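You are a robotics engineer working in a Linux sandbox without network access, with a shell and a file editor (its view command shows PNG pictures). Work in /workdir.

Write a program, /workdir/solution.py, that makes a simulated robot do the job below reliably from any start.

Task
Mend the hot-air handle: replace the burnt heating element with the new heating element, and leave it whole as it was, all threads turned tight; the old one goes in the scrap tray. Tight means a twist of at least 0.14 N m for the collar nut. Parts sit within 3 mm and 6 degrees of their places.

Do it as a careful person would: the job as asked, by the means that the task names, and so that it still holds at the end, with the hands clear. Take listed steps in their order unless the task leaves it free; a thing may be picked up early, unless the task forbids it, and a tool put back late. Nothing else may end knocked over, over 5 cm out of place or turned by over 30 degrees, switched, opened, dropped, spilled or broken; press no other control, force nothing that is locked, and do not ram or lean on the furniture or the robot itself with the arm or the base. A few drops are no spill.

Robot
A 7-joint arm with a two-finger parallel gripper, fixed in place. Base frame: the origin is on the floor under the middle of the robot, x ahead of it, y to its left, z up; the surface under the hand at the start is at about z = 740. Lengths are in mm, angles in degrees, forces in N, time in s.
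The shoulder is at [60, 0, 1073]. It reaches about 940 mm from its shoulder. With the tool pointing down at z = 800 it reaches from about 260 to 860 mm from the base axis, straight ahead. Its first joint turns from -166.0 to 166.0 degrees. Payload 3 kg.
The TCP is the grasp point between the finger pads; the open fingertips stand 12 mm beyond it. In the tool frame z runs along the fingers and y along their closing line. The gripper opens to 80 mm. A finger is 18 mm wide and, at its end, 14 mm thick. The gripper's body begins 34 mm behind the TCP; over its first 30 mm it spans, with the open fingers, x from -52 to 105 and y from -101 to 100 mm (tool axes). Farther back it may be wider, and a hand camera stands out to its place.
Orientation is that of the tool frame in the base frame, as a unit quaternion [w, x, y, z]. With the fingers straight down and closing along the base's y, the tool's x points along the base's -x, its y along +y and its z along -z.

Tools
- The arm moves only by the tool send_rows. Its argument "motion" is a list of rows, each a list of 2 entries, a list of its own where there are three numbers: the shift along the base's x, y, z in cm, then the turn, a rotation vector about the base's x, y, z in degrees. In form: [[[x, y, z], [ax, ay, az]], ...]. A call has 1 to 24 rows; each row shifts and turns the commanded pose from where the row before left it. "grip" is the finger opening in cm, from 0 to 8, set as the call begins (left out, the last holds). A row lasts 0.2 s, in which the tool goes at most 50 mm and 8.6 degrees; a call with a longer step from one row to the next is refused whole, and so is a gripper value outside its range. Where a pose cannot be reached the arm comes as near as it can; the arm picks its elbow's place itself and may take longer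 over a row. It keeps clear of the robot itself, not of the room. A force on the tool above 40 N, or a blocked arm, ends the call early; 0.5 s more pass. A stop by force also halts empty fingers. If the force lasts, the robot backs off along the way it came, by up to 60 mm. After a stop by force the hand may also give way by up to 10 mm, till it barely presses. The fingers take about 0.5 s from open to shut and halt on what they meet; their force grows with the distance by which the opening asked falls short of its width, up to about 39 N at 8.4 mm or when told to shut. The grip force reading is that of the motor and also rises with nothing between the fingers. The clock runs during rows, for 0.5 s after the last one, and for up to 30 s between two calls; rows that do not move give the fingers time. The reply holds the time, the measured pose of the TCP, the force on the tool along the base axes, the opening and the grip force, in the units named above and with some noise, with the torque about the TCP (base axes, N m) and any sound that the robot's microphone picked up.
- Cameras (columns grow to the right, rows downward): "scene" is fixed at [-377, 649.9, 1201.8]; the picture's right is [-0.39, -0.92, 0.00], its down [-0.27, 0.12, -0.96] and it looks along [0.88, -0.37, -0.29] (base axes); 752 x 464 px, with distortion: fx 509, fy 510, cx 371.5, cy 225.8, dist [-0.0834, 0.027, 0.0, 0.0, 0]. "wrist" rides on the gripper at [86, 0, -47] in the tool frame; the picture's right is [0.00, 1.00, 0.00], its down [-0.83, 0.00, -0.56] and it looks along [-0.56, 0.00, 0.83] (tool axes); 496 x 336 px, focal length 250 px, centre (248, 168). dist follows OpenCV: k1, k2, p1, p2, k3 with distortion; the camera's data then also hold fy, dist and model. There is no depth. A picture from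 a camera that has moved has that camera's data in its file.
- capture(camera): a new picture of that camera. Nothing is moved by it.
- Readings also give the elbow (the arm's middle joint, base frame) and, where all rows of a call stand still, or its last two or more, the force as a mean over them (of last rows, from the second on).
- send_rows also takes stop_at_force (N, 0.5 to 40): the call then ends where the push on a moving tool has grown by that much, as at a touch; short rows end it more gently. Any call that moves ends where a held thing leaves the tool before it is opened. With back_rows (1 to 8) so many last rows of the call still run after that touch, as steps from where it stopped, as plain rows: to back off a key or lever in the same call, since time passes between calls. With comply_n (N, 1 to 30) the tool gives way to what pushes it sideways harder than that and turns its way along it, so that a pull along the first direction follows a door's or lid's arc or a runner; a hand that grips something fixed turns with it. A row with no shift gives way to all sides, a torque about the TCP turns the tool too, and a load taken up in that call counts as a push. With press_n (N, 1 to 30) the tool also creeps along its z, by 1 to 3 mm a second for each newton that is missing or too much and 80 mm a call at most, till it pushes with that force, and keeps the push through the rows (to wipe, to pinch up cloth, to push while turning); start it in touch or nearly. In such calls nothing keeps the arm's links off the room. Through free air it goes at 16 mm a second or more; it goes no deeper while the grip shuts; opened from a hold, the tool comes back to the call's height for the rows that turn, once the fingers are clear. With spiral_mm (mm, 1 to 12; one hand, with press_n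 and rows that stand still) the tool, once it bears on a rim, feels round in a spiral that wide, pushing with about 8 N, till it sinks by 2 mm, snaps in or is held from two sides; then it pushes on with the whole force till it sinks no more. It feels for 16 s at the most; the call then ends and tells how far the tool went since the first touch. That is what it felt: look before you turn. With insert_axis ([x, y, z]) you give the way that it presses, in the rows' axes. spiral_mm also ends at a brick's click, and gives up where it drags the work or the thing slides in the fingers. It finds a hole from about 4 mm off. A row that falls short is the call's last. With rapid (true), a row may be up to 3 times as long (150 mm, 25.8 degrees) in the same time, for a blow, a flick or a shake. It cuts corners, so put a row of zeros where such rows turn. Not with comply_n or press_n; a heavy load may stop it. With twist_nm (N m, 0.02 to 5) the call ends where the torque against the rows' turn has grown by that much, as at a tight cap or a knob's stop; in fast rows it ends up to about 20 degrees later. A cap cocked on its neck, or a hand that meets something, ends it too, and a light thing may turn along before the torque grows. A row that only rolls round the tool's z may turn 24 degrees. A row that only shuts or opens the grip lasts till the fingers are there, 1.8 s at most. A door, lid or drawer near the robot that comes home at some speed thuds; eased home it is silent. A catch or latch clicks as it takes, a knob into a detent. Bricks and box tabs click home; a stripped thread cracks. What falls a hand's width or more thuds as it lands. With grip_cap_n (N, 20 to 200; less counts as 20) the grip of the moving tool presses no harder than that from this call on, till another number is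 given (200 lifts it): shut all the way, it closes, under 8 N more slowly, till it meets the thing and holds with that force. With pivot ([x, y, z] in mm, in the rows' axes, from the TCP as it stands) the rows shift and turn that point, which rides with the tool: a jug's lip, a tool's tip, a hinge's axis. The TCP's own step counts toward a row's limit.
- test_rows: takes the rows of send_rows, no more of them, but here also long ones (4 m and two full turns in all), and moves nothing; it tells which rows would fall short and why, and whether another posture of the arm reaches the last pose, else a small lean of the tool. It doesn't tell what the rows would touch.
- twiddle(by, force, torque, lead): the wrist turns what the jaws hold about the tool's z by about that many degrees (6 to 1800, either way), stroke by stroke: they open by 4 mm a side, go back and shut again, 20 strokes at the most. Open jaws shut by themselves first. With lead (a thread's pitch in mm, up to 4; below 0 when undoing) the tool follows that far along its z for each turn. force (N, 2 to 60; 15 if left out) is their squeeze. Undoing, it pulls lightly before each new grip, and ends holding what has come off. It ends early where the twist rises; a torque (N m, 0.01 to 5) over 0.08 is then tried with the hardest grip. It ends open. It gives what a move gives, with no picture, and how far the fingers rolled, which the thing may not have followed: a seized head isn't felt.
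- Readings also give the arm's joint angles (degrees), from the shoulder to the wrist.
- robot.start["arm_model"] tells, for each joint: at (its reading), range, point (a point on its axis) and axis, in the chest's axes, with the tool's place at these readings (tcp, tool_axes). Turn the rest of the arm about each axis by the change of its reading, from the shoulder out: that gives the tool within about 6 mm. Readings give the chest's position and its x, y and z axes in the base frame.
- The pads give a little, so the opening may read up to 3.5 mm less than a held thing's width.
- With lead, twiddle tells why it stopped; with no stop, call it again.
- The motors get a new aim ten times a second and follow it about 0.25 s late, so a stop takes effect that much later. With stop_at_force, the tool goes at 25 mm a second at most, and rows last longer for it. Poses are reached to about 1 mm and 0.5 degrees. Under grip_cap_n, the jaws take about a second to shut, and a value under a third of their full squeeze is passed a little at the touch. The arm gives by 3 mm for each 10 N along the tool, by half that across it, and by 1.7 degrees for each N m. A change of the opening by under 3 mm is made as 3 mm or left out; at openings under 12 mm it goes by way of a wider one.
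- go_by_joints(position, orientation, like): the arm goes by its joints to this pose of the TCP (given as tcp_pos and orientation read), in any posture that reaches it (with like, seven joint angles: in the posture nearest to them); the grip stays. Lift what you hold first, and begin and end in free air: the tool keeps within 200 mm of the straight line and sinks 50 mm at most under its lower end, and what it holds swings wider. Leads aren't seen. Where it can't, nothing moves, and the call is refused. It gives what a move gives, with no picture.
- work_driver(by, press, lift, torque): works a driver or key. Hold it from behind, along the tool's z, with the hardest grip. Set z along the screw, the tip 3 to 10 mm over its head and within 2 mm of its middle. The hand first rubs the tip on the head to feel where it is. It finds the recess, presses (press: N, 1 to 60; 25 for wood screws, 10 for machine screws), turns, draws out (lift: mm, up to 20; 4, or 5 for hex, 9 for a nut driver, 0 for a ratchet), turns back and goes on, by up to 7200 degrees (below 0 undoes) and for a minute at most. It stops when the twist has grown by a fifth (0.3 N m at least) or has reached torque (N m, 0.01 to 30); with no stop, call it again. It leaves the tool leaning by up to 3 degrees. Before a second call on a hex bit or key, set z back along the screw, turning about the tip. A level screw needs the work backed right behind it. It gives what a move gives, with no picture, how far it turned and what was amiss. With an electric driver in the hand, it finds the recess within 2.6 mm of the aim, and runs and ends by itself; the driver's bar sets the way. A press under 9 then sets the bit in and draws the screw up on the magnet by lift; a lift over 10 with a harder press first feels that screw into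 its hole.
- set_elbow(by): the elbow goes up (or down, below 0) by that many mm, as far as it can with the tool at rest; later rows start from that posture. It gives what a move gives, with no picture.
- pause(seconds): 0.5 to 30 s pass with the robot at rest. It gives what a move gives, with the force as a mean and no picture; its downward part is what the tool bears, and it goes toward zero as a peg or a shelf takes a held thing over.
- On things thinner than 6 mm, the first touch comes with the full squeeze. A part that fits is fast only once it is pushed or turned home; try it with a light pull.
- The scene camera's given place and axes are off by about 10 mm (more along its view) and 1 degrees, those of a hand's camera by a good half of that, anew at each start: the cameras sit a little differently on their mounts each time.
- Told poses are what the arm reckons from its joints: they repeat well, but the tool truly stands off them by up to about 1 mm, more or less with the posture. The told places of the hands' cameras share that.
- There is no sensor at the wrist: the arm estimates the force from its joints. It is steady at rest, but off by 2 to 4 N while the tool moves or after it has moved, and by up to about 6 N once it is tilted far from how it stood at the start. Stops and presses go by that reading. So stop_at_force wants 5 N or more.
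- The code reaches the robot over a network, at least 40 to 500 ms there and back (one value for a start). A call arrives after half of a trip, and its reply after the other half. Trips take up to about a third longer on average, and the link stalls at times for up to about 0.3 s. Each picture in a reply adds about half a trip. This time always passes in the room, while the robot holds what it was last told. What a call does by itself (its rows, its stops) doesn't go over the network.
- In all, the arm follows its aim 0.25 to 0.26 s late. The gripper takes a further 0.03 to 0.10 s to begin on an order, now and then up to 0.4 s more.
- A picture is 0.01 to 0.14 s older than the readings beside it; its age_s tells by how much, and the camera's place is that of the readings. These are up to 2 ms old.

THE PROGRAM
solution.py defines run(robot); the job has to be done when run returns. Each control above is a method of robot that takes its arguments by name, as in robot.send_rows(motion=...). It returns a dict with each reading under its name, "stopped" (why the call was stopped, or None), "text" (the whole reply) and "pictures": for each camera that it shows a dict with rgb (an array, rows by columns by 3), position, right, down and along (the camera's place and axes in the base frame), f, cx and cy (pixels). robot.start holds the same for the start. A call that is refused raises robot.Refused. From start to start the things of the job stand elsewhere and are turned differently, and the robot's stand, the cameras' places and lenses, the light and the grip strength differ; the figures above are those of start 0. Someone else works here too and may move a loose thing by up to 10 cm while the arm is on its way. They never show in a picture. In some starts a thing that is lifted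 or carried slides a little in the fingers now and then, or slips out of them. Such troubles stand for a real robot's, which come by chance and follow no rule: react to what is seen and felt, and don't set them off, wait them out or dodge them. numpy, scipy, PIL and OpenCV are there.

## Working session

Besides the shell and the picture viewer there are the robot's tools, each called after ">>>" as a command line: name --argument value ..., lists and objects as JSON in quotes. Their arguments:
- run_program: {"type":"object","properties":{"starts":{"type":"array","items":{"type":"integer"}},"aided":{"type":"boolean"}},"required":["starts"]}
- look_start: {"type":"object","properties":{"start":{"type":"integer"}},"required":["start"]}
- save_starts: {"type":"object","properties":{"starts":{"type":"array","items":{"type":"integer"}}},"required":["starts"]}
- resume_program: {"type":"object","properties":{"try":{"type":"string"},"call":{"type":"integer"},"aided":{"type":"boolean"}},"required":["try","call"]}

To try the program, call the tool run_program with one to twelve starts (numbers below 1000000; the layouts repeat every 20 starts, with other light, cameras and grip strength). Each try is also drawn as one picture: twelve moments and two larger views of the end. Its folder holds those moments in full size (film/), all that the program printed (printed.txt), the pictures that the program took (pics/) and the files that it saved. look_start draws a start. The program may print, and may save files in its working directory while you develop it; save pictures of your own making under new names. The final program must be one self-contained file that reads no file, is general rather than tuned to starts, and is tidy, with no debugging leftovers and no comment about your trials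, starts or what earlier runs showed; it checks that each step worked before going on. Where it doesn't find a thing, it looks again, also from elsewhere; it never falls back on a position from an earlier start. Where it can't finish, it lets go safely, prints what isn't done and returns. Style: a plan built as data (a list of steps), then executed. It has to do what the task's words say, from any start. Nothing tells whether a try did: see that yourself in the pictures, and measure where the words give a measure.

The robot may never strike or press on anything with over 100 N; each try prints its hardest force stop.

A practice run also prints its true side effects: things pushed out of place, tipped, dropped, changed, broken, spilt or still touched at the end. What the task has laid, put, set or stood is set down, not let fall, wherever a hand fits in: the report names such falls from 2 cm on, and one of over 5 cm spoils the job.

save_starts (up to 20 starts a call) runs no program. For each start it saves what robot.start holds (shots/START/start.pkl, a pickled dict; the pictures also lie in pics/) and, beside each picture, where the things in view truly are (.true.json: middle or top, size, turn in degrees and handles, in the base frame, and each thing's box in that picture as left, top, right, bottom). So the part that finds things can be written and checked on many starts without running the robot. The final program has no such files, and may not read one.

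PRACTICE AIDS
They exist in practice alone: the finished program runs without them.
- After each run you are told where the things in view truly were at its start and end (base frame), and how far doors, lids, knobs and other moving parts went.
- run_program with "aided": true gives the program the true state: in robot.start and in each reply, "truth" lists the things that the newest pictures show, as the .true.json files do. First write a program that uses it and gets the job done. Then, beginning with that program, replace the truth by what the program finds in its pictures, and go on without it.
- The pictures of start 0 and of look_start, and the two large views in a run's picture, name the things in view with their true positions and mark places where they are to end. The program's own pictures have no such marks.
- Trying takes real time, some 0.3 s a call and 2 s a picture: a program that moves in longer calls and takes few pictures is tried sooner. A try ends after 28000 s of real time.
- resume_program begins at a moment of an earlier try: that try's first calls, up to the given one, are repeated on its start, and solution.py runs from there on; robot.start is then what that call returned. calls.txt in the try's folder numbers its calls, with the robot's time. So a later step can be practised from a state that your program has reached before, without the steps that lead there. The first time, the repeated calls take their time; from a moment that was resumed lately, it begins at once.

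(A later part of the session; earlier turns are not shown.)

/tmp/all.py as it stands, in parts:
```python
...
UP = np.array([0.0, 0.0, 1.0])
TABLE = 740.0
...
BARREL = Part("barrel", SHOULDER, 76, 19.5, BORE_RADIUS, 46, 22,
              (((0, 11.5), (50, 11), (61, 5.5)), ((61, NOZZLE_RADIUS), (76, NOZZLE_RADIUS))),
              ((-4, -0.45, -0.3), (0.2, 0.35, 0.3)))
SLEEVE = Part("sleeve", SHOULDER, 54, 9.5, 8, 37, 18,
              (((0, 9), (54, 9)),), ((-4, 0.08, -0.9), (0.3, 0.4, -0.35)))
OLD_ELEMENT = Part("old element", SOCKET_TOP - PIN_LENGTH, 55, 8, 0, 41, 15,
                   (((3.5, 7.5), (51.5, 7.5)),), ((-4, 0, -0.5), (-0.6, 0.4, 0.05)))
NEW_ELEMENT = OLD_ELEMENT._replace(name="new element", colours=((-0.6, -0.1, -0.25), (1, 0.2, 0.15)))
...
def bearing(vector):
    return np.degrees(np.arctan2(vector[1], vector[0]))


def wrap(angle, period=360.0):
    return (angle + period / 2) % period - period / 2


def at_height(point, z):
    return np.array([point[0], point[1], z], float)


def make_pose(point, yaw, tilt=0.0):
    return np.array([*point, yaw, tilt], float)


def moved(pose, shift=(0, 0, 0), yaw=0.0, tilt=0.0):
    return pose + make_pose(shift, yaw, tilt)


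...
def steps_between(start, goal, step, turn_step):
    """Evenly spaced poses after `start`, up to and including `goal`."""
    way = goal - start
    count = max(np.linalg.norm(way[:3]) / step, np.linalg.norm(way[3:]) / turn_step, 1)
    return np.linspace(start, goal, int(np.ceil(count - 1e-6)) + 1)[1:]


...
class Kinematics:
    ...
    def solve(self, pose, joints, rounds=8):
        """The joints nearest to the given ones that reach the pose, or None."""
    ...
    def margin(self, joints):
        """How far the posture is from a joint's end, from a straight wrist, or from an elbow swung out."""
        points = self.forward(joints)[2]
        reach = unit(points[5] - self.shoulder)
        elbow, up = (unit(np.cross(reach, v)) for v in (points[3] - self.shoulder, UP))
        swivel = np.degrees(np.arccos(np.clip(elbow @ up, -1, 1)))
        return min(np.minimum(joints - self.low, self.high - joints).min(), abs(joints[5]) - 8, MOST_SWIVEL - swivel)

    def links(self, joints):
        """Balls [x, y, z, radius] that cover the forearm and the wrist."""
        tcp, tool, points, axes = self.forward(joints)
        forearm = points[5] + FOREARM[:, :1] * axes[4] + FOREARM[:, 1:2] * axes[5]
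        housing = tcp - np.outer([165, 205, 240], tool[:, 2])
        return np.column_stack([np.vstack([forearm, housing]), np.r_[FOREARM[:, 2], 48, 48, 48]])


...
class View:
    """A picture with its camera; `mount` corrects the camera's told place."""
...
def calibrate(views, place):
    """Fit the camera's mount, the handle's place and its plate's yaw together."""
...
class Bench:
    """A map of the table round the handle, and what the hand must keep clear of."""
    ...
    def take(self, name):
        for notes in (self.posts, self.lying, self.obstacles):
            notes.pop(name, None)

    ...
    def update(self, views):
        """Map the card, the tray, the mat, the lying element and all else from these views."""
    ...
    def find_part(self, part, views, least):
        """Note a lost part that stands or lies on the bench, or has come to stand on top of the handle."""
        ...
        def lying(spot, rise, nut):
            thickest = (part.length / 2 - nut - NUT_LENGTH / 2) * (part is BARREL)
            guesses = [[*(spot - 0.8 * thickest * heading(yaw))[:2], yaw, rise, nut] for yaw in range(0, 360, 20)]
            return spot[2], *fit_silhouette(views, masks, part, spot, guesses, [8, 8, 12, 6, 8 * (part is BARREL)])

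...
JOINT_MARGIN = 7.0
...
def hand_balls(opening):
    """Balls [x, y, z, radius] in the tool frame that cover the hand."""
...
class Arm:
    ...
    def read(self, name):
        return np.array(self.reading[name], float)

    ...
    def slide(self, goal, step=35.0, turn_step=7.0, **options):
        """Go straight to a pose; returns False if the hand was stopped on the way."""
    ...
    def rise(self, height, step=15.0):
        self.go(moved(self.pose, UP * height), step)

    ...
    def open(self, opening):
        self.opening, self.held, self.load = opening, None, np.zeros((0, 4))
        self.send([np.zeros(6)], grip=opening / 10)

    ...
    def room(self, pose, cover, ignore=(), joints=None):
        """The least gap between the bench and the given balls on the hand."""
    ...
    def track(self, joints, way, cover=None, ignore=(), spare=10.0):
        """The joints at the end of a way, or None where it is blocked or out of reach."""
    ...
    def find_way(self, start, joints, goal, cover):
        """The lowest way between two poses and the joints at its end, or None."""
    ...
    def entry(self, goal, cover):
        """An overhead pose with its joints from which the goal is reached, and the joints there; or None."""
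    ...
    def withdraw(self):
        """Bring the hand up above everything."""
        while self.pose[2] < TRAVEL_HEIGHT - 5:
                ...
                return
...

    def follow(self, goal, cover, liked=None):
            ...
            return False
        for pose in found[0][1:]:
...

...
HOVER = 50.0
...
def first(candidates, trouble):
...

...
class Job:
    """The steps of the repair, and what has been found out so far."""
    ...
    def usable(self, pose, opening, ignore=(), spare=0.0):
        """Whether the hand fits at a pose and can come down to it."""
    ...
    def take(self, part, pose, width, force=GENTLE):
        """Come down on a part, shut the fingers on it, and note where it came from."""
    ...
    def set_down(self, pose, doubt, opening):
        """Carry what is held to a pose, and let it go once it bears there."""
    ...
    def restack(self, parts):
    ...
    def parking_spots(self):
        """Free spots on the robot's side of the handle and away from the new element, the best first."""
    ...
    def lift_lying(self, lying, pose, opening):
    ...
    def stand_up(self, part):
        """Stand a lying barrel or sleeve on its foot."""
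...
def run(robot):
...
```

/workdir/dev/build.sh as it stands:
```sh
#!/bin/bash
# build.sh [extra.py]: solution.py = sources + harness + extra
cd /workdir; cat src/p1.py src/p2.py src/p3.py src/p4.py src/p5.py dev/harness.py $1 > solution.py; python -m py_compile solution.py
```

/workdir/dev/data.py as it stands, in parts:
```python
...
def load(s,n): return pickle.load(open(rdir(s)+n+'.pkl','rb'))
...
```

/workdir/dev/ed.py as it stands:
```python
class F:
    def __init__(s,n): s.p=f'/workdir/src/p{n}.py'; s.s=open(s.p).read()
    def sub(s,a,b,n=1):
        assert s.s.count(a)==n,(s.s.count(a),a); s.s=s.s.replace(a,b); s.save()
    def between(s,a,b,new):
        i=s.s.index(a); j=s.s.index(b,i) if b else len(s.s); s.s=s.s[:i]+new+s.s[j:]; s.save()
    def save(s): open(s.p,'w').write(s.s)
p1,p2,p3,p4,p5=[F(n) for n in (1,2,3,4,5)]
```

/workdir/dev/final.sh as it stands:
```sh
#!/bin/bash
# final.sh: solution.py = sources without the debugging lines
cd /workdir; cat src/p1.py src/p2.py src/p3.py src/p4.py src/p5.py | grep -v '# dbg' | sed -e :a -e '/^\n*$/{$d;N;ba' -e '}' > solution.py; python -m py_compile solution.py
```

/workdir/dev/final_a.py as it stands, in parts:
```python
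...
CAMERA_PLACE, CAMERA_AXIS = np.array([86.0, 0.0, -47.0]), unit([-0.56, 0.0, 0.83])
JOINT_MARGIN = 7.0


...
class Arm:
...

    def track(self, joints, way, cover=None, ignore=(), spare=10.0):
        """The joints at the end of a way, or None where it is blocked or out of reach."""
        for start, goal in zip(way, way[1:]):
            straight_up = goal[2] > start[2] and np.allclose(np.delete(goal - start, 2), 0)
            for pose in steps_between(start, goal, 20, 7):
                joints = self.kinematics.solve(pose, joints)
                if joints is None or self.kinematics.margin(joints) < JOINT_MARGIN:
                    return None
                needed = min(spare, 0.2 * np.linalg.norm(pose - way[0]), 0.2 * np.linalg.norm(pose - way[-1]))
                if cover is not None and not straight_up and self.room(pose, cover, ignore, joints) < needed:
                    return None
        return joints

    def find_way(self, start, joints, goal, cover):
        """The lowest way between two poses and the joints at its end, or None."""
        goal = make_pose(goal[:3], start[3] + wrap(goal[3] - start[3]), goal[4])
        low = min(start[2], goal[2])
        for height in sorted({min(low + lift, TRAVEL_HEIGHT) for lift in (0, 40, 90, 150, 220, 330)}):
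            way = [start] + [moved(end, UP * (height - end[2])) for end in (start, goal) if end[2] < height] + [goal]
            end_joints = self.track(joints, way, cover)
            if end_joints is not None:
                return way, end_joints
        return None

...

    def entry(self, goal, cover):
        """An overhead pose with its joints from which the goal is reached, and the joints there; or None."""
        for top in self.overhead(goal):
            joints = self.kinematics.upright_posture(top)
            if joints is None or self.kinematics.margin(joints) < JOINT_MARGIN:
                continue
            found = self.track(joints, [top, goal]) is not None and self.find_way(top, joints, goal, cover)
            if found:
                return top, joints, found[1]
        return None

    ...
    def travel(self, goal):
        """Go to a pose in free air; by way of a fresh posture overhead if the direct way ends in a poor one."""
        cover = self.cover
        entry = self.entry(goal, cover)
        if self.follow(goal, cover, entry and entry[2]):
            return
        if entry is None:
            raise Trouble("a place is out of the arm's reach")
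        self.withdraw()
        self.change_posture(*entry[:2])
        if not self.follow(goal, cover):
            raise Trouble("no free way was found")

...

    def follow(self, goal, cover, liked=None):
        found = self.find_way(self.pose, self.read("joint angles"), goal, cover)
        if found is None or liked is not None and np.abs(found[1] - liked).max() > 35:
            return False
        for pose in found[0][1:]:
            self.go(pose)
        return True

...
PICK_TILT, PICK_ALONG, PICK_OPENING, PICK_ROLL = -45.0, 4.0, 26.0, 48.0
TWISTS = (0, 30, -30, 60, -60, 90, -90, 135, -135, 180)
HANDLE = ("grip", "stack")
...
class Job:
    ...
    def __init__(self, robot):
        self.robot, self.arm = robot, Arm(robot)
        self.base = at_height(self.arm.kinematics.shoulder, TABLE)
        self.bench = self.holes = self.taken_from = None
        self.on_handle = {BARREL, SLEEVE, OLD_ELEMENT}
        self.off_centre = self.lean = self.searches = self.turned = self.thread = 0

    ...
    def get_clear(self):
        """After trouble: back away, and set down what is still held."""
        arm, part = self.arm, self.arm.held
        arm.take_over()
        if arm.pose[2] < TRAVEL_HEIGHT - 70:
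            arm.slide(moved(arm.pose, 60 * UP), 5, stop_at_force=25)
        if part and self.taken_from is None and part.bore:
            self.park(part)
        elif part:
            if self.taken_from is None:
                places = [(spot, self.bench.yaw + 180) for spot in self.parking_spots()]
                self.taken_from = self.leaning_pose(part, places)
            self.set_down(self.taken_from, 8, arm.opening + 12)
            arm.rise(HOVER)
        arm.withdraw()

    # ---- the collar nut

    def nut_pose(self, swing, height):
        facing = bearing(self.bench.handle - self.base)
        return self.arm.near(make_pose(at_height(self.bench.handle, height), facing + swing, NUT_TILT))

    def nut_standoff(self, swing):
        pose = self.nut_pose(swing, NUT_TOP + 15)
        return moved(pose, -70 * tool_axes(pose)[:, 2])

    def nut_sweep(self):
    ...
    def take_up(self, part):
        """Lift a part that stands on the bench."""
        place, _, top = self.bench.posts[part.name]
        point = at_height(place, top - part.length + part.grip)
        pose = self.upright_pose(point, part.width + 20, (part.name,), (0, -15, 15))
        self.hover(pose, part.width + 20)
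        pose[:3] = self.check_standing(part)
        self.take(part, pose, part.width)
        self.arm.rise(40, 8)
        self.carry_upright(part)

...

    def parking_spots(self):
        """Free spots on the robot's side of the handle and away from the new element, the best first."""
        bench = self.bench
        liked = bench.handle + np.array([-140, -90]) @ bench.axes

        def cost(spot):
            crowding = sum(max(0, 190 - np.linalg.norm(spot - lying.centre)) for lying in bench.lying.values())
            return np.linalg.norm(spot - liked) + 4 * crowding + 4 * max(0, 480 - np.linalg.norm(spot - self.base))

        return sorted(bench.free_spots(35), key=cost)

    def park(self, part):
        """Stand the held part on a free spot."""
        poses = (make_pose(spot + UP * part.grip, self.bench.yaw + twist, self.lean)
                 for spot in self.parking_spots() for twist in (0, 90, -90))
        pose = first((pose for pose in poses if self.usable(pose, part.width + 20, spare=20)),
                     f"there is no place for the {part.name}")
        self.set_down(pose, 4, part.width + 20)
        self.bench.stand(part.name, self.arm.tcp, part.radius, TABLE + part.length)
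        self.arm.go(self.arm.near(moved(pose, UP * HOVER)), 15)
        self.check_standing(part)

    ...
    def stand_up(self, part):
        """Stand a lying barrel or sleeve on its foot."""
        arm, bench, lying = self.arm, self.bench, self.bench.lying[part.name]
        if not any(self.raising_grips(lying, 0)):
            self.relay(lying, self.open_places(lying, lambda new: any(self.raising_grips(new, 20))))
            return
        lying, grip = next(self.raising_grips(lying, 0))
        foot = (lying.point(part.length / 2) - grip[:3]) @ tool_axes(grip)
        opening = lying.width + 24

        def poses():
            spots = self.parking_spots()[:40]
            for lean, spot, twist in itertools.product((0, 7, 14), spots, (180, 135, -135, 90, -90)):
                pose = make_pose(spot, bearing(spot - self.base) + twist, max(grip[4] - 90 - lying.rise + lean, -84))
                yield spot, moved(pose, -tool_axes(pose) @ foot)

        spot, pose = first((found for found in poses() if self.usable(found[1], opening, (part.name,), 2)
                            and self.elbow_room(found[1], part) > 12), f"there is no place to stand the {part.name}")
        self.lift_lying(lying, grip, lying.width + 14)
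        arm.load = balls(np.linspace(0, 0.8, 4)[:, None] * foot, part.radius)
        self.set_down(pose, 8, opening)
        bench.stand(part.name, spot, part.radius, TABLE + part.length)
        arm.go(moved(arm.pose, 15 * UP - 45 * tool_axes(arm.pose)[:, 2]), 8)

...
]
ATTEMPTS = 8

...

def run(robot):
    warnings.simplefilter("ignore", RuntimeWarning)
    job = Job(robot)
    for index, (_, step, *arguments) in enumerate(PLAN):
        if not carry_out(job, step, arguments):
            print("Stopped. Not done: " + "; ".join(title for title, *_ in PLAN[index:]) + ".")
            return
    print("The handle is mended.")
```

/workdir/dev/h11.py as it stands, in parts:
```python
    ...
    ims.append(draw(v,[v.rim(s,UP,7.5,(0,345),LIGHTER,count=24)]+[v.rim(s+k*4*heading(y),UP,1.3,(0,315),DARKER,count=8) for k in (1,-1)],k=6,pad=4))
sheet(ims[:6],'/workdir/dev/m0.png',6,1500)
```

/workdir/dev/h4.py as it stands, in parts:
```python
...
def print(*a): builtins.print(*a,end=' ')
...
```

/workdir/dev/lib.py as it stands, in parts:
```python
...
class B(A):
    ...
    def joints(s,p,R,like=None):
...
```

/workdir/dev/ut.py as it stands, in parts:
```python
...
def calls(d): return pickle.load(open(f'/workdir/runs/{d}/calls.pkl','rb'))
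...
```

```bash
cd /workdir && sed -n '160,172p' runs/040_start98/log.txt | cut -c1-170; cat > /tmp/a.py <<'E'
a=job.arm; b=job.bench; part=BARREL
print('held',a.held and a.held.name,'pose',a.pose,'handle',b.handle,b.yaw,{k:v.centre for k,v in b.lying.items()})
sp=job.parking_spots(); print(len(sp),np.array(sp[:4]))
for spot in sp[:3]:
  for twist in (0,90,-90):
    pose=make_pose(spot+UP*part.grip,b.yaw+twist,0); h=moved(pose,UP*HOVER)
    e=a.entry(h,a.cover)
    print(spot,twist,job.usable(pose,part.width+20,spare=20),'entry',e and (e[0],e[1]),'follow',a.find_way(a.pose,a.read("joint angles"),h,a.cover) is not None, a.room(h,a.cover))
print(a.read("joint angles"))
E
python dev/rep.py 040_start98 132 /tmp/a.py 2>&1 | tail -14 | cut -c1-260
```

```text
156 PIC look<survey_view<survey<look_for<fetch<set_aside []
## found barrel [359.9 539.5 950. ] [  0. -90.   0.] 0.27 [20 19 19]
## Trouble: a place is out of the arm's reach.
157 t301.7 slide<go<<genexpr><withdraw<travel<set_down {} p[362.1, 531.6, 1070.1] F[-0.8, -0.7, 1.1] Tz0.11 w22.0 q[ 66  11  -6 104   1  64  69]  
158 t303.2 change_posture<travel<set_down<park<get_clear<carry_out {} p[290.9, 616.7, 1070.0] F[1.4, -0.1, -0.9] Tz-0.05 w22.0 q[70 19 -1 92  0 67 64]  
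159 t305.8 slide<go<travel<set_down<park<get_clear {} p[291.4, 616.3, 836.0] F[-0.2, 0.1, -0.6] Tz0.14 w22.0 q[ 75  36  -6 102   5  41 111]  
160 t309.3 slide<touch_down<set_down<park<get_clear<carry_out {'stop_at_force': 7} p[291.2, 616.9, 790.3] F[0.6, -0.6, 0.9] Tz0.03 w22.0 q[ 75  42  -5 100   6  37 110]  
161 t312.1 slide<touch_down<set_down<park<get_clear<carry_out {'stop_at_force': 5} p[290.7, 616.5, 785.5] F[0.9, -1.6, 3.0] Tz0.08 w22.0 q[ 75  42  -5 100   6  36 110] st
## touch [-0.4 -0.1 -0.5]
162 t313.3 open<set_down<park<get_clear<carry_out {'grip': 4.2} p[290.7, 616.6, 785.5] F[1.0, -1.3, 2.5] Tz0.07 w42.2 q[ 75  42  -5 100   6  36 110]  
163 t315.1 slide<go<park<get_clear<carry_out {} p[291.4, 616.6, 836.3] F[0.1, -1.9, -1.3] Tz0.06 w42.2 q[ 75  37  -6 101   5  42 111]  
164 t316.4 look<check_standing<park<get_clear<carry_out {'seconds': 0.5} p[291.4, 616.6, 836.2] F[0.0, -1.9, -1.3] Tz0.05 w42.2 q[ 75  37  -6 101   5  41 111]  
165 PIC look<check_standing<park<get_clear<carry_out []
174 [[460.79 446.9  740.  ]
 [319.38 616.61 740.  ]
 [291.09 616.61 740.  ]
 [418.37 602.46 740.  ]]
[460.79 446.9  740.  ] 0 False entry (array([ 460.79,  446.9 , 1070.  ,   45.  ,    0.  ]), array([ 48.12,   9.05,  -0.  , 107.1 ,  -0.  ,  63.85,   3.12])) follow True 6.03826900964461
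[460.79 446.9  740.  ] 90 False entry (array([ 460.79,  446.9 , 1070.  ,  135.  ,    0.  ]), array([ 48.12,   9.05,  -0.  , 107.1 ,  -0.  ,  63.85, -86.88])) follow True 24.575224844634853
[460.79 446.9  740.  ] -90 False entry (array([ 460.79,  446.9 , 1070.  ,  -45.  ,    0.  ]), array([ 48.12,   9.05,  -0.  , 107.1 ,  -0.  ,  63.84,  93.12])) follow True 1.5166726011676799
[319.38 616.61 740.  ] 0 False entry None follow False -13.7984378812836
[319.38 616.61 740.  ] 90 False entry (array([ 319.38,  616.61, 1070.  ,  185.  ,    0.  ]), array([  67.19,   21.53,   -0.  ,   89.33,   -0.  ,   69.13, -117.81])) follow False 0.0
[319.38 616.61 740.  ] -90 False entry (array([ 319.38,  616.61, 1070.  ,    5.  ,    0.  ]), array([67.19, 21.53, -0.  , 89.33,  0.  , 69.13, 62.19])) follow True 18.731599340247797
[291.09 616.61 740.  ] 0 False entry None follow False -3.5463759529263736
[291.09 616.61 740.  ] 90 False entry None follow False -11.169048105154669
[291.09 616.61 740.  ] -90 True entry (array([ 291.09,  616.61, 1070.  ,    5.  ,    0.  ]), array([69.46, 19.52, -0.  , 92.32,  0.  , 68.16, 64.46])) follow False 34.500083960874235
[66.7 19.5  3.3 92.3 -1.2 68.2 64.8]
```

```bash
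cd /workdir && grep -B9 -A2 "touch \[-1.   0.5 18.1\]" runs/040_start100/log.txt | cut -c1-215; cat dev/ut.py | head -30; ls runs/039_start101/pics | grep png | tr '\n' ' '; cat runs/039_start101/pics/$(ls runs/039_start101/pics | grep json | tail -1)
```

```text
211 t362.3 open<hover<lift_lying<relay<ready_element<fit_new_element {'grip': np.float64(2.7)} p[220.7, 441.5, 806.7] F[-0.8, 1.4, -0.1] Tz0.11 w28.3 q[ 76  36  -1 108 -13  78 -11]  
212 t365.1 slide<descend<take<lift_lying<relay<ready_element {'stop_at_force': 10} p[220.9, 441.6, 756.5] F[0.2, 0.3, 1.3] Tz0.17 w28.3 q[ 76  42   0 106 -13  74 -10]  
213 t366.8 close<grip<take<lift_lying<relay<ready_element {'grip': 0, 'grip_cap_n': 20} p[220.9, 441.7, 756.6] F[0.2, 0.3, 1.3] Tz0.18 w14.0 q[ 76  42   0 106 -13  74 -10]  
214 t368.6 slide<go<rise<lift_lying<relay<ready_element {} p[220.3, 441.4, 796.5] F[-0.2, 0.5, 0.0] Tz0.1 w14.0 q[ 76  37   0 108 -13  78 -11]  
215 t370.1 slide<go<travel<set_down<relay<ready_element {} p[221.0, 441.1, 886.9] F[0.0, 1.0, 0.7] Tz0.16 w14.0 q[ 75  27   0 109 -13  87 -13]  
216 t372.5 slide<go<travel<set_down<relay<ready_element {} p[172.3, 400.6, 886.7] F[0.7, 0.4, 0.5] Tz0.01 w14.0 q[ 70  19  -3 122  16  81  12]  
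217 t373.9 slide<go<travel<set_down<relay<ready_element {} p[172.7, 400.9, 806.3] F[-0.2, 0.3, 1.0] Tz-0.01 w14.0 q[ 71  29  -3 121  17  73   9]  
218 t376.4 slide<touch_down<set_down<relay<ready_element<fit_new_element {'stop_at_force': 7} p[172.5, 400.6, 777.8] F[-2.3, 1.0, 0.9] Tz0.03 w14.0 q[ 71  33  -3 120  18  70   9] stopped in row 9: the force on the t
219 t378.2 slide<touch_down<set_down<relay<ready_element<fit_new_element {'stop_at_force': 8} p[171.5, 400.8, 774.9] F[-3.0, 0.5, 2.2] Tz0.06 w14.0 q[ 71  33  -3 120  18  69   9] stopped in row 6: the force on the t
## touch [-1.   0.5 18.1]
220 t379.6 open<set_down<relay<ready_element<fit_new_element<carry_out {'grip': 2.4} p[171.6, 400.6, 774.8] F[0.3, 0.6, 0.4] Tz-0.02 w24.1 q[ 71  33  -3 120  18  69   9]  
221 t381.2 slide<go<rise<relay<ready_element<fit_new_element {} p[172.1, 400.4, 824.8] F[-0.2, 0.4, 0.5] Tz0.11 w24.1 q[ 70  26  -2 121  17  75  10]  
from fake import *
from vis import sheet
np.set_printoptions(precision=2,suppress=True,linewidth=200)
def calls(d): return pickle.load(open(f'/workdir/runs/{d}/calls.pkl','rb'))
def pics(c): return [n for n,x in enumerate(c) if x[0]=='capture']
def calib(c):
    P=pics(c)[:6]; V=[View(c[n][2]['pictures']['wrist']) for n in P]
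    pl=spot_handle(V[0],square_grid(at_height(c[P[3]-1][2]['tcp_pos'],TABLE),60,3)); return calibrate(V,pl)
def vw(c,n,m): return View(c[n][2]['pictures']['wrist'],m)
def draw(v,outl,reach=2,k=5,pad=8):
    im=cv2.resize(v.rgb.astype(np.uint8)[:,:,::-1],None,fx=k,fy=k,interpolation=cv2.INTER_CUBIC); al=[]
    for o in outl:
        px,n,w=v.edges(o,reach)
        for p,q,ww in zip(v.pixels(o.points),px,w):
            if np.abs(p).max()<2000: cv2.circle(im,tuple(np.int32((p+.5)*k)),2,(0,0,255),-1); al.append(p*k)
            if ww>0: cv2.circle(im,tuple(np.int32((q+.5)*k)),1,(255,0,0),-1)
    lo=np.maximum(np.min(al,0)-pad*k,0).astype(int); hi=(np.max(al,0)+pad*k).astype(int); return im[lo[1]:hi[1],lo[0]:hi[0]]
000_scene.png 000_wrist.png 004_wrist.png 007_wrist.png 011_wrist.png 015_wrist.png 019_wrist.png 023_wrist.png 027_wrist.png 134_wrist.png 137_wrist.png 141_wrist.png 144_wrist.png 147_wrist.png 151_wrist.png 154_wrist.png 172_wrist.png 190_wrist.png 203_wrist.png 212_wrist.png 215_wrist.png 218_wrist.png 223_wrist.png 226_wrist.png 229_wrist.png 232_wrist.png 236_wrist.png 239_wrist.png 242_wrist.png 245_wrist.png 264_wrist.png 267_wrist.png 273_wrist.png 276_wrist.png 282_wrist.png 285_wrist.png 288_wrist.png 291_wrist.png 294_wrist.png 297_wrist.png 301_wrist.png 304_wrist.png 307_wrist.png 312_wrist.png 315_wrist.png 326_wrist.png 329_wrist.png 341_wrist.png 344_wrist.png 352_wrist.png 359_wrist.png 363_wrist.png 387_wrist.png 398_wrist.png 401_wrist.png 404_wrist.png 407_wrist.png 410_wrist.png 414_wrist.png 417_wrist.png 434_wrist.png 438_wrist.png 441_wrist.png 444_wrist.png 447_wrist.png 450_wrist.png 453_wrist.png {"position": [169.2, 497.9, 1042.0], "right": [0.0245, 0.9997, -0.0028], "down": [0.8279, -0.0188, 0.5605], "along": [0.5603, -0.016, -0.8282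], "f": 250.2, "cx": 248.0, "cy": 168.0, "age_s": 0.046}
```

```bash
cd /workdir && cat > dev/ld.py <<'E'
"""ld.py: state from the pictures of a try without a log"""
import sys,json,glob,pickle,os
from PIL import Image
src=''.join(open(f'/workdir/src/p{i}.py').read() for i in (1,2,3,4,5))
open('/tmp/all.py','w').write(src); exec(compile(src,'/tmp/all.py','exec'))
np.set_printoptions(precision=1,suppress=True,linewidth=200); warnings.simplefilter('ignore')
def pic(d,n):
    p=json.load(open(f'/workdir/runs/{d}/pics/{n:03d}_wrist.json')); p['rgb']=np.array(Image.open(f'/workdir/runs/{d}/pics/{n:03d}_wrist.png').convert('RGB')); return p
def nums(d): return sorted(int(os.path.basename(f)[:3]) for f in glob.glob(f'/workdir/runs/{d}/pics/*_wrist.json'))
class Still:
    def __init__(s,twin): s.start=pickle.load(open(f'/workdir/runs/{twin}/calls.pkl','rb'))[0][2]
def setup(d,twin,place):
    job=Job(Still(twin)); V=[View(pic(d,n)) for n in nums(d)[1:8]]
    mount,handle,yaw,share=calibrate(V,at_height(place,TABLE)); facing=bearing(handle-job.base)
    job.arm.mount=mount; job.arm.bench=job.bench=Bench(handle,facing+wrap(yaw-facing,90),V); return job
E
cat > dev/l1.py <<'E'
exec(open('/workdir/dev/ld.py').read())
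d='039_start101'; job=setup(d,'040_start101',(256,496)); b=job.bench; a=job.arm
job.restack({NEW_ELEMENT}); b.take('new element')
V=[View(pic(d,n),a.mount) for n in (434,438,441,444,447,450,453)]
b.find_part(BARREL,V,.3); b.find_part(SLEEVE,V,.3); b.update(V)
print(b.handle,b.yaw,b.posts,b.lying)
place,_,top=b.posts['sleeve']; part=SLEEVE
print('r',np.linalg.norm((place-job.base)[:2]))
for extra in (20,10):
 for tilt in (0,-15,15,-30,30):
  row=[]
  for tw in range(-180,180,15):
    pose=make_pose(at_height(place,top-part.length+part.grip),b.yaw+tw,tilt); cov=hand_balls(part.width+extra)
    r=a.room(pose,cov,('sleeve',)); row.append('#' if r<1 else 'o' if job.usable(pose,part.width+extra,('sleeve',),1) else '.')
  print(extra,'%3d'%tilt,''.join(row))
E
python dev/l1.py 2>&1 | cut -c1-400
cat > /tmp/a.py <<'E'
a=job.arm; b=job.bench
h=make_pose([291.09,616.61,836],b.yaw-90,0); q=a.read("joint angles"); 
goal=make_pose(h[:3],a.pose[3]+wrap(h[3]-a.pose[3]),0); print(a.pose,goal)
for p in steps_between(a.pose,goal,20,7):
    q=a.kinematics.solve(p,q); L=a.kinematics.links(q)
    print(p[2].round(),round(a.kinematics.margin(q),1),round(a.room(p,a.cover),1),round(a.room(p,a.cover,(),q),1),round(min(10,.2*np.linalg.norm(p-goal)),1),end=' | ')
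E
python dev/rep.py 040_start98 132 /tmp/a.py 2>&1 | tail -2 | cut -c1-600
```

```text
found barrel [157.1 468.2 778. ] [  0. -90.   0.] 0.84 [61 61 57]
found sleeve [ -8.8 516.7 752.5] [12.7  7.6  0. ] 0.72 [30 20 19]
[255.9 496.3 740. ] 45.097330442281084 {'stack': (array([255.9, 496.3, 740. ]), 12, 909.0), 'barrel': (array([157.1, 468.2, 778. ]), 19.5, np.float64(816.0))} {'sleeve': Lying(part=Part(name='sleeve', seat=858.0, length=54, radius=9.5, bore=8, grip=37, width=18, shape=(((0, 9), (54, 9)),), colours=((-4, 0.08, -0.9), (0.3, 0.4, -0.35))), centre=array([ -8.8, 516.7, 752.5]), yaw=np.float64(12.722287
Traceback (most recent call last):
  File "/workdir/dev/l1.py", line 7, in <module>
    place,_,top=b.posts['sleeve']; part=SLEEVE
                ~~~~~~~^^^^^^^^^^
KeyError: 'sleeve'
[ 290.8  616.4 1070.4    5.5    0. ] [291.09 616.61 836.   -45.     0.  ]
1051.0 41.0 118.6 118.6 10 | 1031.0 41.1 105.7 105.7 10 | 1012.0 41.3 94.7 94.7 10 | 992.0 37.9 86.1 86.1 10 | 973.0 33.8 80.7 80.7 10 | 953.0 29.8 79.0 79.0 10 | 934.0 25.8 73.3 73.3 10 | 914.0 21.9 59.5 59.5 10 | 895.0 18.0 46.7 46.7 10 | 875.0 14.2 39.8 39.8 8.0 | 856.0 10.4 40.0 40.0 4.0 | 836.0 6.7 34.5 34.5 0.0 | 
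```

```bash
cd /workdir && wc -l runs/039_start101/calls.txt; grep capture runs/039_start101/calls.txt | tail -26 | tr '\n' ';' | sed 's/ s capture//g'; echo; tail -3 runs/039_start101/calls.txt; cat > dev/l2.py <<'E'
exec(open('/workdir/dev/ld.py').read())
d=sys.argv[1]; cols=int(sys.argv[2]); k=float(sys.argv[3]); ims=[]
for n in map(int,sys.argv[4:]):
    im=cv2.resize(pic(d,n)['rgb'][::-1,::-1,::-1],None,fx=k,fy=k,interpolation=cv2.INTER_AREA); cv2.putText(im,str(n),(3,14),0,.5,(0,0,255),1); ims.append(im)
while len(ims)%cols: ims.append(ims[0]*0)
cv2.imwrite('/workdir/dev/m0.png',np.vstack([np.hstack(ims[i:i+cols]) for i in range(0,len(ims),cols)]))
E
python dev/l2.py 039_start101 4 0.7 282 285 312 315 387 398 404 414 434 438 441 453
```

```text
421 runs/039_start101/calls.txt
262 544.3;265 549.8;269 560.7;272 564.4;283 585.7;286 589.4;297 610.2;300 613.8;307 625.6;314 640.2;318 644.9;341 692.7;351 712.9;354 717.3;357 722.3;360 728.7;363 732.8;366 738.0;369 743.1;385 785.6;389 791.3;392 796.2;395 802.5;398 806.5;401 811.7;404 816.8;
419 860.8 s send_rows
420 864.4 s send_rows
421 868.0 s send_rows
```

View /workdir/dev/m0.png

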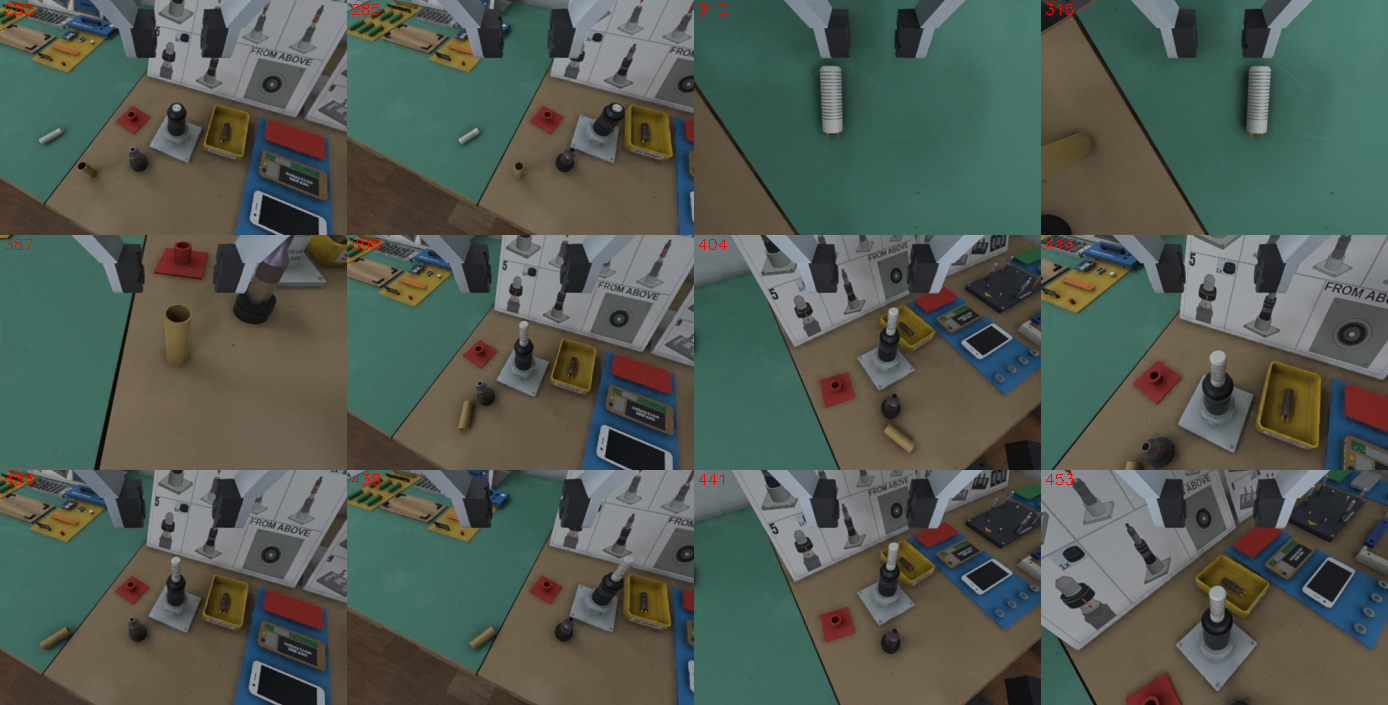

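```bash
cd /workdir && cat > dev/l1.py <<'E'
exec(open('/workdir/dev/ld.py').read())
import time
d='039_start101'; job=setup(d,'040_start101',(256,496)); b=job.bench; a=job.arm
job.restack({NEW_ELEMENT}); b.take('new element')
V=[View(pic(d,n),a.mount) for n in (434,438,441,444,447,450,453)]
b.find_part(BARREL,V,.3); b.find_part(SLEEVE,V,.3); b.update(V)
part=SLEEVE
class Stop(Exception): pass
job.lift_lying=lambda *x:None; job.set_down=lambda *x:None; a.go=lambda *x:None
t=time.time(); job.stand_up(part); print('t',time.time()-t)
place,_,top=b.posts['sleeve']
print(place,'r',np.linalg.norm((place-job.base)[:2]))
for extra in (20,10):
 for tilt in (0,-15,15,-30,30):
  row=[]
  for tw in range(-180,180,15):
    pose=make_pose(at_height(place,top-part.length+part.grip),b.yaw+tw,tilt); cov=hand_balls(part.width+extra)
    r=a.room(pose,cov,('sleeve',)); row.append('#' if r<1 else 'o' if job.usable(pose,part.width+extra,('sleeve',),1) else '.')
  print(extra,'%3d'%tilt,''.join(row))
E
python dev/l1.py 2>&1 | cut -c1-200; python - <<'E'
import pickle
s=pickle.load(open('/workdir/runs/040_start101/calls.pkl','rb'))[0][2]; print(s['arm_model']['range'])
E
```

```text
found barrel [157.1 468.2 778. ] [  0. -90.   0.] 0.84 [61 61 57]
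found sleeve [ -8.8 516.7 752.5] [12.7  7.6  0. ] 0.72 [30 20 19]
raise [ 12.5 521.5 760.5 192.7  20. ] [201.7 420.9 789.6 -63.1 -62.4]
t 0.18137288093566895
[199.4 425.4 740. ] r 447.776552661924
20   0 ########################
20 -15 ###..###################
20  15 ###############..#######
20 -30 ###..o##################
20  30 ##############...o######
10   0 ########################
10 -15 ###..###################
10  15 ###############..#######
10 -30 ###..o##################
10  30 ##############...o######
[[-164.0, 164.0], [-99.0, 99.0], [-164.0, 164.0], [6.0, 174.0], [-164.0, 164.0], [-33.0, 179.0], [-209.0, 119.0]]
```

```bash
cd /workdir && ls runs/039_start102/pics | grep png | cut -c1-3 | tr '\n' ' '; cat > dev/l3.py <<'E'
exec(open('/workdir/dev/ld.py').read())
for d,lo,hi in (('039_start101',236,316),('039_start102',200,330)):
    print(d)
    for n in nums(d):
        if lo<=n<=hi:
            p=pic(d,n)
            if p['position'][2]<950: print(n,np.array(p['position']),np.array(p['along'])*10,end=' | ')
    print()
E
python dev/l3.py | cut -c1-900; python dev/l2.py 039_start101 4 0.7 264 267 273 276
```

```text
000 000 004 007 011 015 019 022 026 130 133 136 140 143 146 150 169 188 201 210 213 216 220 223 226 229 233 236 239 244 265 268 274 277 283 286 289 292 295 298 302 305 308 323 328 332 335 347 350 357 363 367 392 411 426 039_start101
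242 [153.9 634.3 853.2] [ 3.9  4.  -8.3] | 245 [106.2 707.3 824.2] [ 7.9 -2.1 -5.8] | 264 [-74.6 489.5 853.5] [ 3.9  3.9 -8.3] | 267 [-92.7 554.5 853.3] [ 5.4 -1.4 -8.3] | 273 [-44.9 565.4 884.6] [ 1.9  0.3 -9.8] | 276 [-35.3 506.7 884.4] [ 1.9  0.3 -9.8] | 304 [-16.2 539.7 853.1] [-0.5  5.6 -8.3] | 307 [-86.2 583.3 853. ] [ 5.2  2.  -8.3] | 312 [-44.  632.  884.1] [ 1.8  0.6 -9.8] | 315 [-25.3 574.9 884.2] [ 1.8  0.6 -9.8] | 
039_start102
201 [355.1 523.6 920.5] [-0.7 -0.8 -9.9] | 210 [354.2 520.5 925.8] [ 1.8  1.7 -9.7] | 239 [298.7 616.2 870. ] [ 1.7  1.8 -9.7] | 244 [337.  572.2 853. ] [-1.5  5.4 -8.3] | 265 [ 38.5 533.8 853. ] [ 4.   4.  -8.2] | 268 [ 21.3 599.6 852.7] [ 5.5 -1.5 -8.2] | 274 [ 77.1 612.  884.4] [ 1.8 -0.1 -9.8] | 277 [ 74.  552.3 883.7] [ 1.9 -0.1 -9.8] | 305 [ 86.2 458.4 853.5] [-0.5  5.6 -8.3] | 308 [ 16.  502.7 853.2] [ 5.3  1.9 -8.3] | 323 [ 71.1 560.3 852.8] [ 4.9  2.8 -8.3] | 328 [147.7 529.9 852.8] [-1.5  5.5 -8.2] | 
```

View /workdir/dev/m0.png

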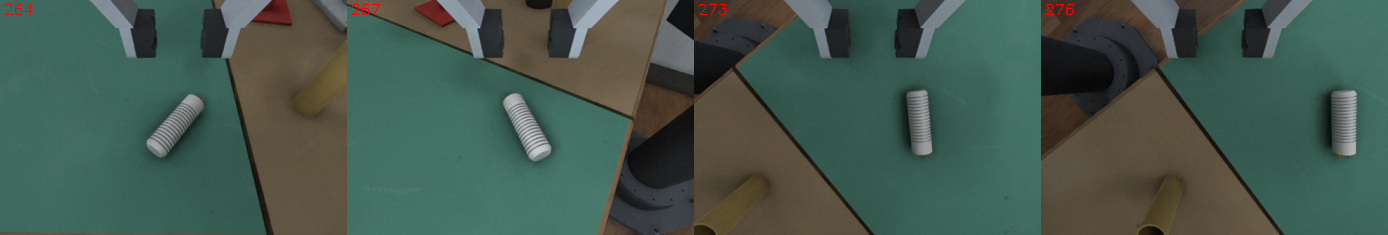

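```bash
cd /workdir && cat > dev/k5.py <<'E'
from ed import *
# margins that give a little when a chosen place is really travelled to
p4.sub("JOINT_MARGIN = 7.0\n","JOINT_MARGIN, SPARE_ROOM = 7.0, 10.0  # at a caution of 1\n")
p4.sub("def track(self, joints, way, cover=None, ignore=(), spare=10.0):","def track(self, joints, way, cover=None, ignore=(), spare=SPARE_ROOM, caution=1.0):")
p4.sub("""                if joints is None or self.kinematics.margin(joints) < JOINT_MARGIN:
                    return None
                needed = min(spare, 0.2 * np.linalg.norm(pose - way[0]), 0.2 * np.linalg.norm(pose - way[-1]))
""","""                if joints is None or self.kinematics.margin(joints) < caution * JOINT_MARGIN:
                    return None
                needed = caution * min(spare, *(0.2 * np.linalg.norm(pose - end) for end in (way[0], way[-1])))
""")
p4.sub("def find_way(self, start, joints, goal, cover):","def find_way(self, start, joints, goal, cover, caution):")
p4.sub("end_joints = self.track(joints, way, cover)","end_joints = self.track(joints, way, cover, caution=caution)")
p4.sub("def entry(self, goal, cover):","def entry(self, goal, cover, caution=1.0):")
p4.sub("""            found = self.track(joints, [top, goal]) is not None and self.find_way(top, joints, goal, cover)
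            if found:
""","""            reached = self.track(joints, [top, goal], caution=caution) is not None
            found = reached and self.find_way(top, joints, goal, cover, caution)
            if found:
""")
p4.sub("        entry = self.entry(goal, cover)\n","        entry = self.entry(goal, cover) or self.entry(goal, cover, 0.6)\n")
p4.sub("        if not self.follow(goal, cover):\n","        if not any(self.follow(goal, cover, caution=caution) for caution in (1.0, 0.3)):\n")
p4.sub("""    def follow(self, goal, cover, liked=None):
        found = self.find_way(self.pose, self.read("joint angles"), goal, cover)
""","""    def follow(self, goal, cover, liked=None, caution=1.0):
        \"\"\"Go to a pose if there is a free way to it, and if that ends near the liked joints.\"\"\"
        found = self.find_way(self.pose, self.read("joint angles"), goal, cover, caution)
""")
# places to stand a part
p5.sub("TWISTS = (0, 30, -30, 60, -60, 90, -90, 135, -135, 180)","TWISTS = sorted(range(-165, 181, 15), key=lambda twist: abs(twist) + 100 * (twist % 30 > 0))")
p5.sub("(part.name,), (0, -15, 15))","(part.name,), (0, -15, 15, -30, 30))")
p5.sub("        self.on_handle = {BARREL, SLEEVE, OLD_ELEMENT}\n","        self.on_handle, self.tried_spots = {BARREL, SLEEVE, OLD_ELEMENT}, []\n")
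p5.sub("""            return np.linalg.norm(spot - liked) + 4 * crowding + 4 * max(0, 480 - np.linalg.norm(spot - self.base))
""","""            cramping = max(0, 480 - np.linalg.norm(spot - self.base))
            tried = any(np.linalg.norm((spot - other)[:2]) < 25 for other in self.tried_spots)
            return np.linalg.norm(spot - liked) + 4 * (crowding + cramping) + 200 * tried
""")
p5.between("    def park(self, part):","        self.set_down(pose, 4, part.width + 20)","""    def standing_poses(self, part, lean=0):
        \"\"\"For each parking spot with room for the hand, a pose that holds a part standing there.\"\"\"
        for spot in self.parking_spots():
            for twist in (0, 90, -90):
                pose = make_pose(spot + UP * part.grip, self.bench.yaw + twist, lean)
                if self.usable(pose, part.width + 20, (part.name,), 18):
                    yield pose
                    break

    def park(self, part):
        \"\"\"Stand the held part on a free spot.\"\"\"
        pose = first(self.standing_poses(part, self.lean), f"there is no place for the {part.name}")
        self.tried_spots.append(pose[:3])
""")
p5.sub("""            spots = self.parking_spots()[:40]
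""","""            spots = [at_height(pose, TABLE) for pose in itertools.islice(self.standing_poses(part), 40)]
""")
p5.sub("""        self.lift_lying(lying, grip, lying.width + 14)
""","""        self.tried_spots.append(spot)
        self.lift_lying(lying, grip, lying.width + 14)
""")
# recovery
p5.sub("""            arm.rise(HOVER)
        arm.withdraw()

""","""            arm.rise(HOVER)
        arm.withdraw()

    def let_go(self):
        \"\"\"Where no place is reached: lower what is held straight down until it bears, and open the fingers.\"\"\"
        arm = self.arm
        if arm.held:
            arm.slide(make_pose(at_height(arm.pose, TABLE + 12), *arm.pose[3:]), 4, stop_at_force=8)
            arm.open(arm.opening + 20)
            arm.rise(HOVER)
        arm.withdraw()

""")
p5.between("ATTEMPTS = 8","def run(robot):",'''REMEDIES = [Job.get_clear, Job.get_clear, Job.get_clear, Job.let_go]
ATTEMPTS = 8


def succeeds(action, *arguments):
    try:
        action(*arguments)
    except Exception as trouble:  # a refused call or a failed fit is met like any other trouble
        print(f"Trouble: {trouble}.")
        return False
    return True


def carry_out(job, step, arguments):
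    """Do one step, emptying the hand and beginning it again after trouble; returns whether it was done."""
    for _ in range(ATTEMPTS):
        if succeeds(step, job, *arguments):
            return True
        if not any(succeeds(remedy, job) for remedy in REMEDIES) and job.arm.held:
            break
    return False


''')
E
cd dev && python k5.py && cd .. && python dev/l1.py 2>&1 | tail -13 | cut -c1-120; python -c "
print(sorted(range(-165, 181, 15), key=lambda twist: abs(twist) + 100 * (twist % 30 > 0)))"; cat src/p?.py | grep -v '# dbg' | awk 'length>120'
```

```text
raise [ 12.5 521.5 760.5 192.7  20. ] [265.  611.1 789.6 161.  -62.4]
t 2.089719772338867
[269.8 609.4 740. ] r 644.5903260836182
20   0 ###o#######ooo##########
20 -15 .....######ooo##########
20  15 ############.###########
20 -30 ###########ooo##########
20  30 ########################
10   0 ###o#######ooo##########
10 -15 .....######ooo##########
10  15 ############.###########
10 -30 ###########ooo##########
10  30 ########################
[0, -30, 30, -60, 60, -90, 90, -15, 15, -120, 120, -45, 45, -150, 150, -75, 75, 180, -105, 105, -135, 135, -165, 165]
```

```bash
cd /workdir && cat > dev/k6.py <<'E'
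from ed import *
p5.sub('''    def parking_spots(self):
        """Free spots on the robot's side of the handle and away from the new element, the best first."""
''','''    def parking_spots(self, part):
        """Free spots on the robot's side of the handle and away from other lying parts, the best first."""
''')
p5.sub("""        liked = bench.handle + np.array([-140, -90]) @ bench.axes
""","""        liked = bench.handle + np.array([-140, -90]) @ bench.axes
        others = [lying.centre for lying in bench.lying.values() if lying.part is not part]
""")
p5.sub("sum(max(0, 190 - np.linalg.norm(spot - lying.centre)) for lying in bench.lying.values())","sum(max(0, 190 - np.linalg.norm(spot - other)) for other in others)")
p5.sub("self.parking_spots()","self.parking_spots(part)",2)
E
cd dev && python k6.py && cd .. && python dev/l1.py 2>&1 | tail -13 | head -8 | cut -c1-120; cat dev/drop.py; cat dev/rp.py
```

```text
raise [ 12.5 521.5 760.5 192.7  20. ] [ 54.3 478.2 789.6 225.3 -62.4]
t 1.6309475898742676
[ 57.9 481.8 740. ] r 481.854715904915
20   0 o####...ooooo####oo###oo
20 -15 .#####..oooo#####oooooo.
20  15 #####o.......#####.###oo
20 -30 o.########o#####oooooooo
20  30 ####oo........########o#

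# ---- dev: let parts go on their way
import random
_send, _take, _state = Arm.send, Job.take, {}
def _t(job, part, *a, **k):
    _take(job, part, *a, **k)
    if 'rnd' not in _state: _state['rnd'] = random.Random(int(job.robot.start['pictures']['wrist']['rgb'].astype(int).sum())); _state['n'] = {}
    r = _state['rnd']; step = sys._getframe(1).f_code.co_name
    _state['left'] = None
    if _state['n'].get(part.name, 0) < 1 and r.random() < DROP.get(part.name, 0):
        _state['left'] = r.uniform(*DIST)
def _s(arm, rows, **o):
    if arm.held and _state.get('left') is not None:
        d = np.cumsum([np.linalg.norm(r[:3]) for r in rows])
        if d[-1] < _state['left'] or 'stop_at_force' in o: _state['left'] -= d[-1]
        else:
            k = int(np.searchsorted(d, _state['left'])); _state['left'] = None; _state['n'][arm.held.name] = 1
            if k: _send(arm, rows[:k])
            m = [[[float(x) / 10 for x in row[:3]], [float(x) for x in row[3:]]] for row in rows[k:k + 2]]
            arm.robot.send_rows(motion=m, grip=(arm.opening + 7) / 10)
            arm.reading = arm.robot.send_rows(motion=[[[0, 0, 0], [0, 0, 0]]], grip=0); arm.take_over()
            print('DROP', arm.held.name, arm.tcp)
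            return arm.heed(arm.reading)
    return _send(arm, rows, **o)
Arm.send, Job.take = _s, _t
DROP = {'barrel': 0.5, 'sleeve': 0.5, 'old element': 0.6, 'new element': 0.5}
DIST = (70, 330)
SHOW = ('Stopped', 'The handle')
REPLAY=None
```

```bash
cd /workdir && bash dev/final.sh && python dev/unused.py && bash dev/build.sh && echo built
```

```text
once: ['run']
[]
built
```

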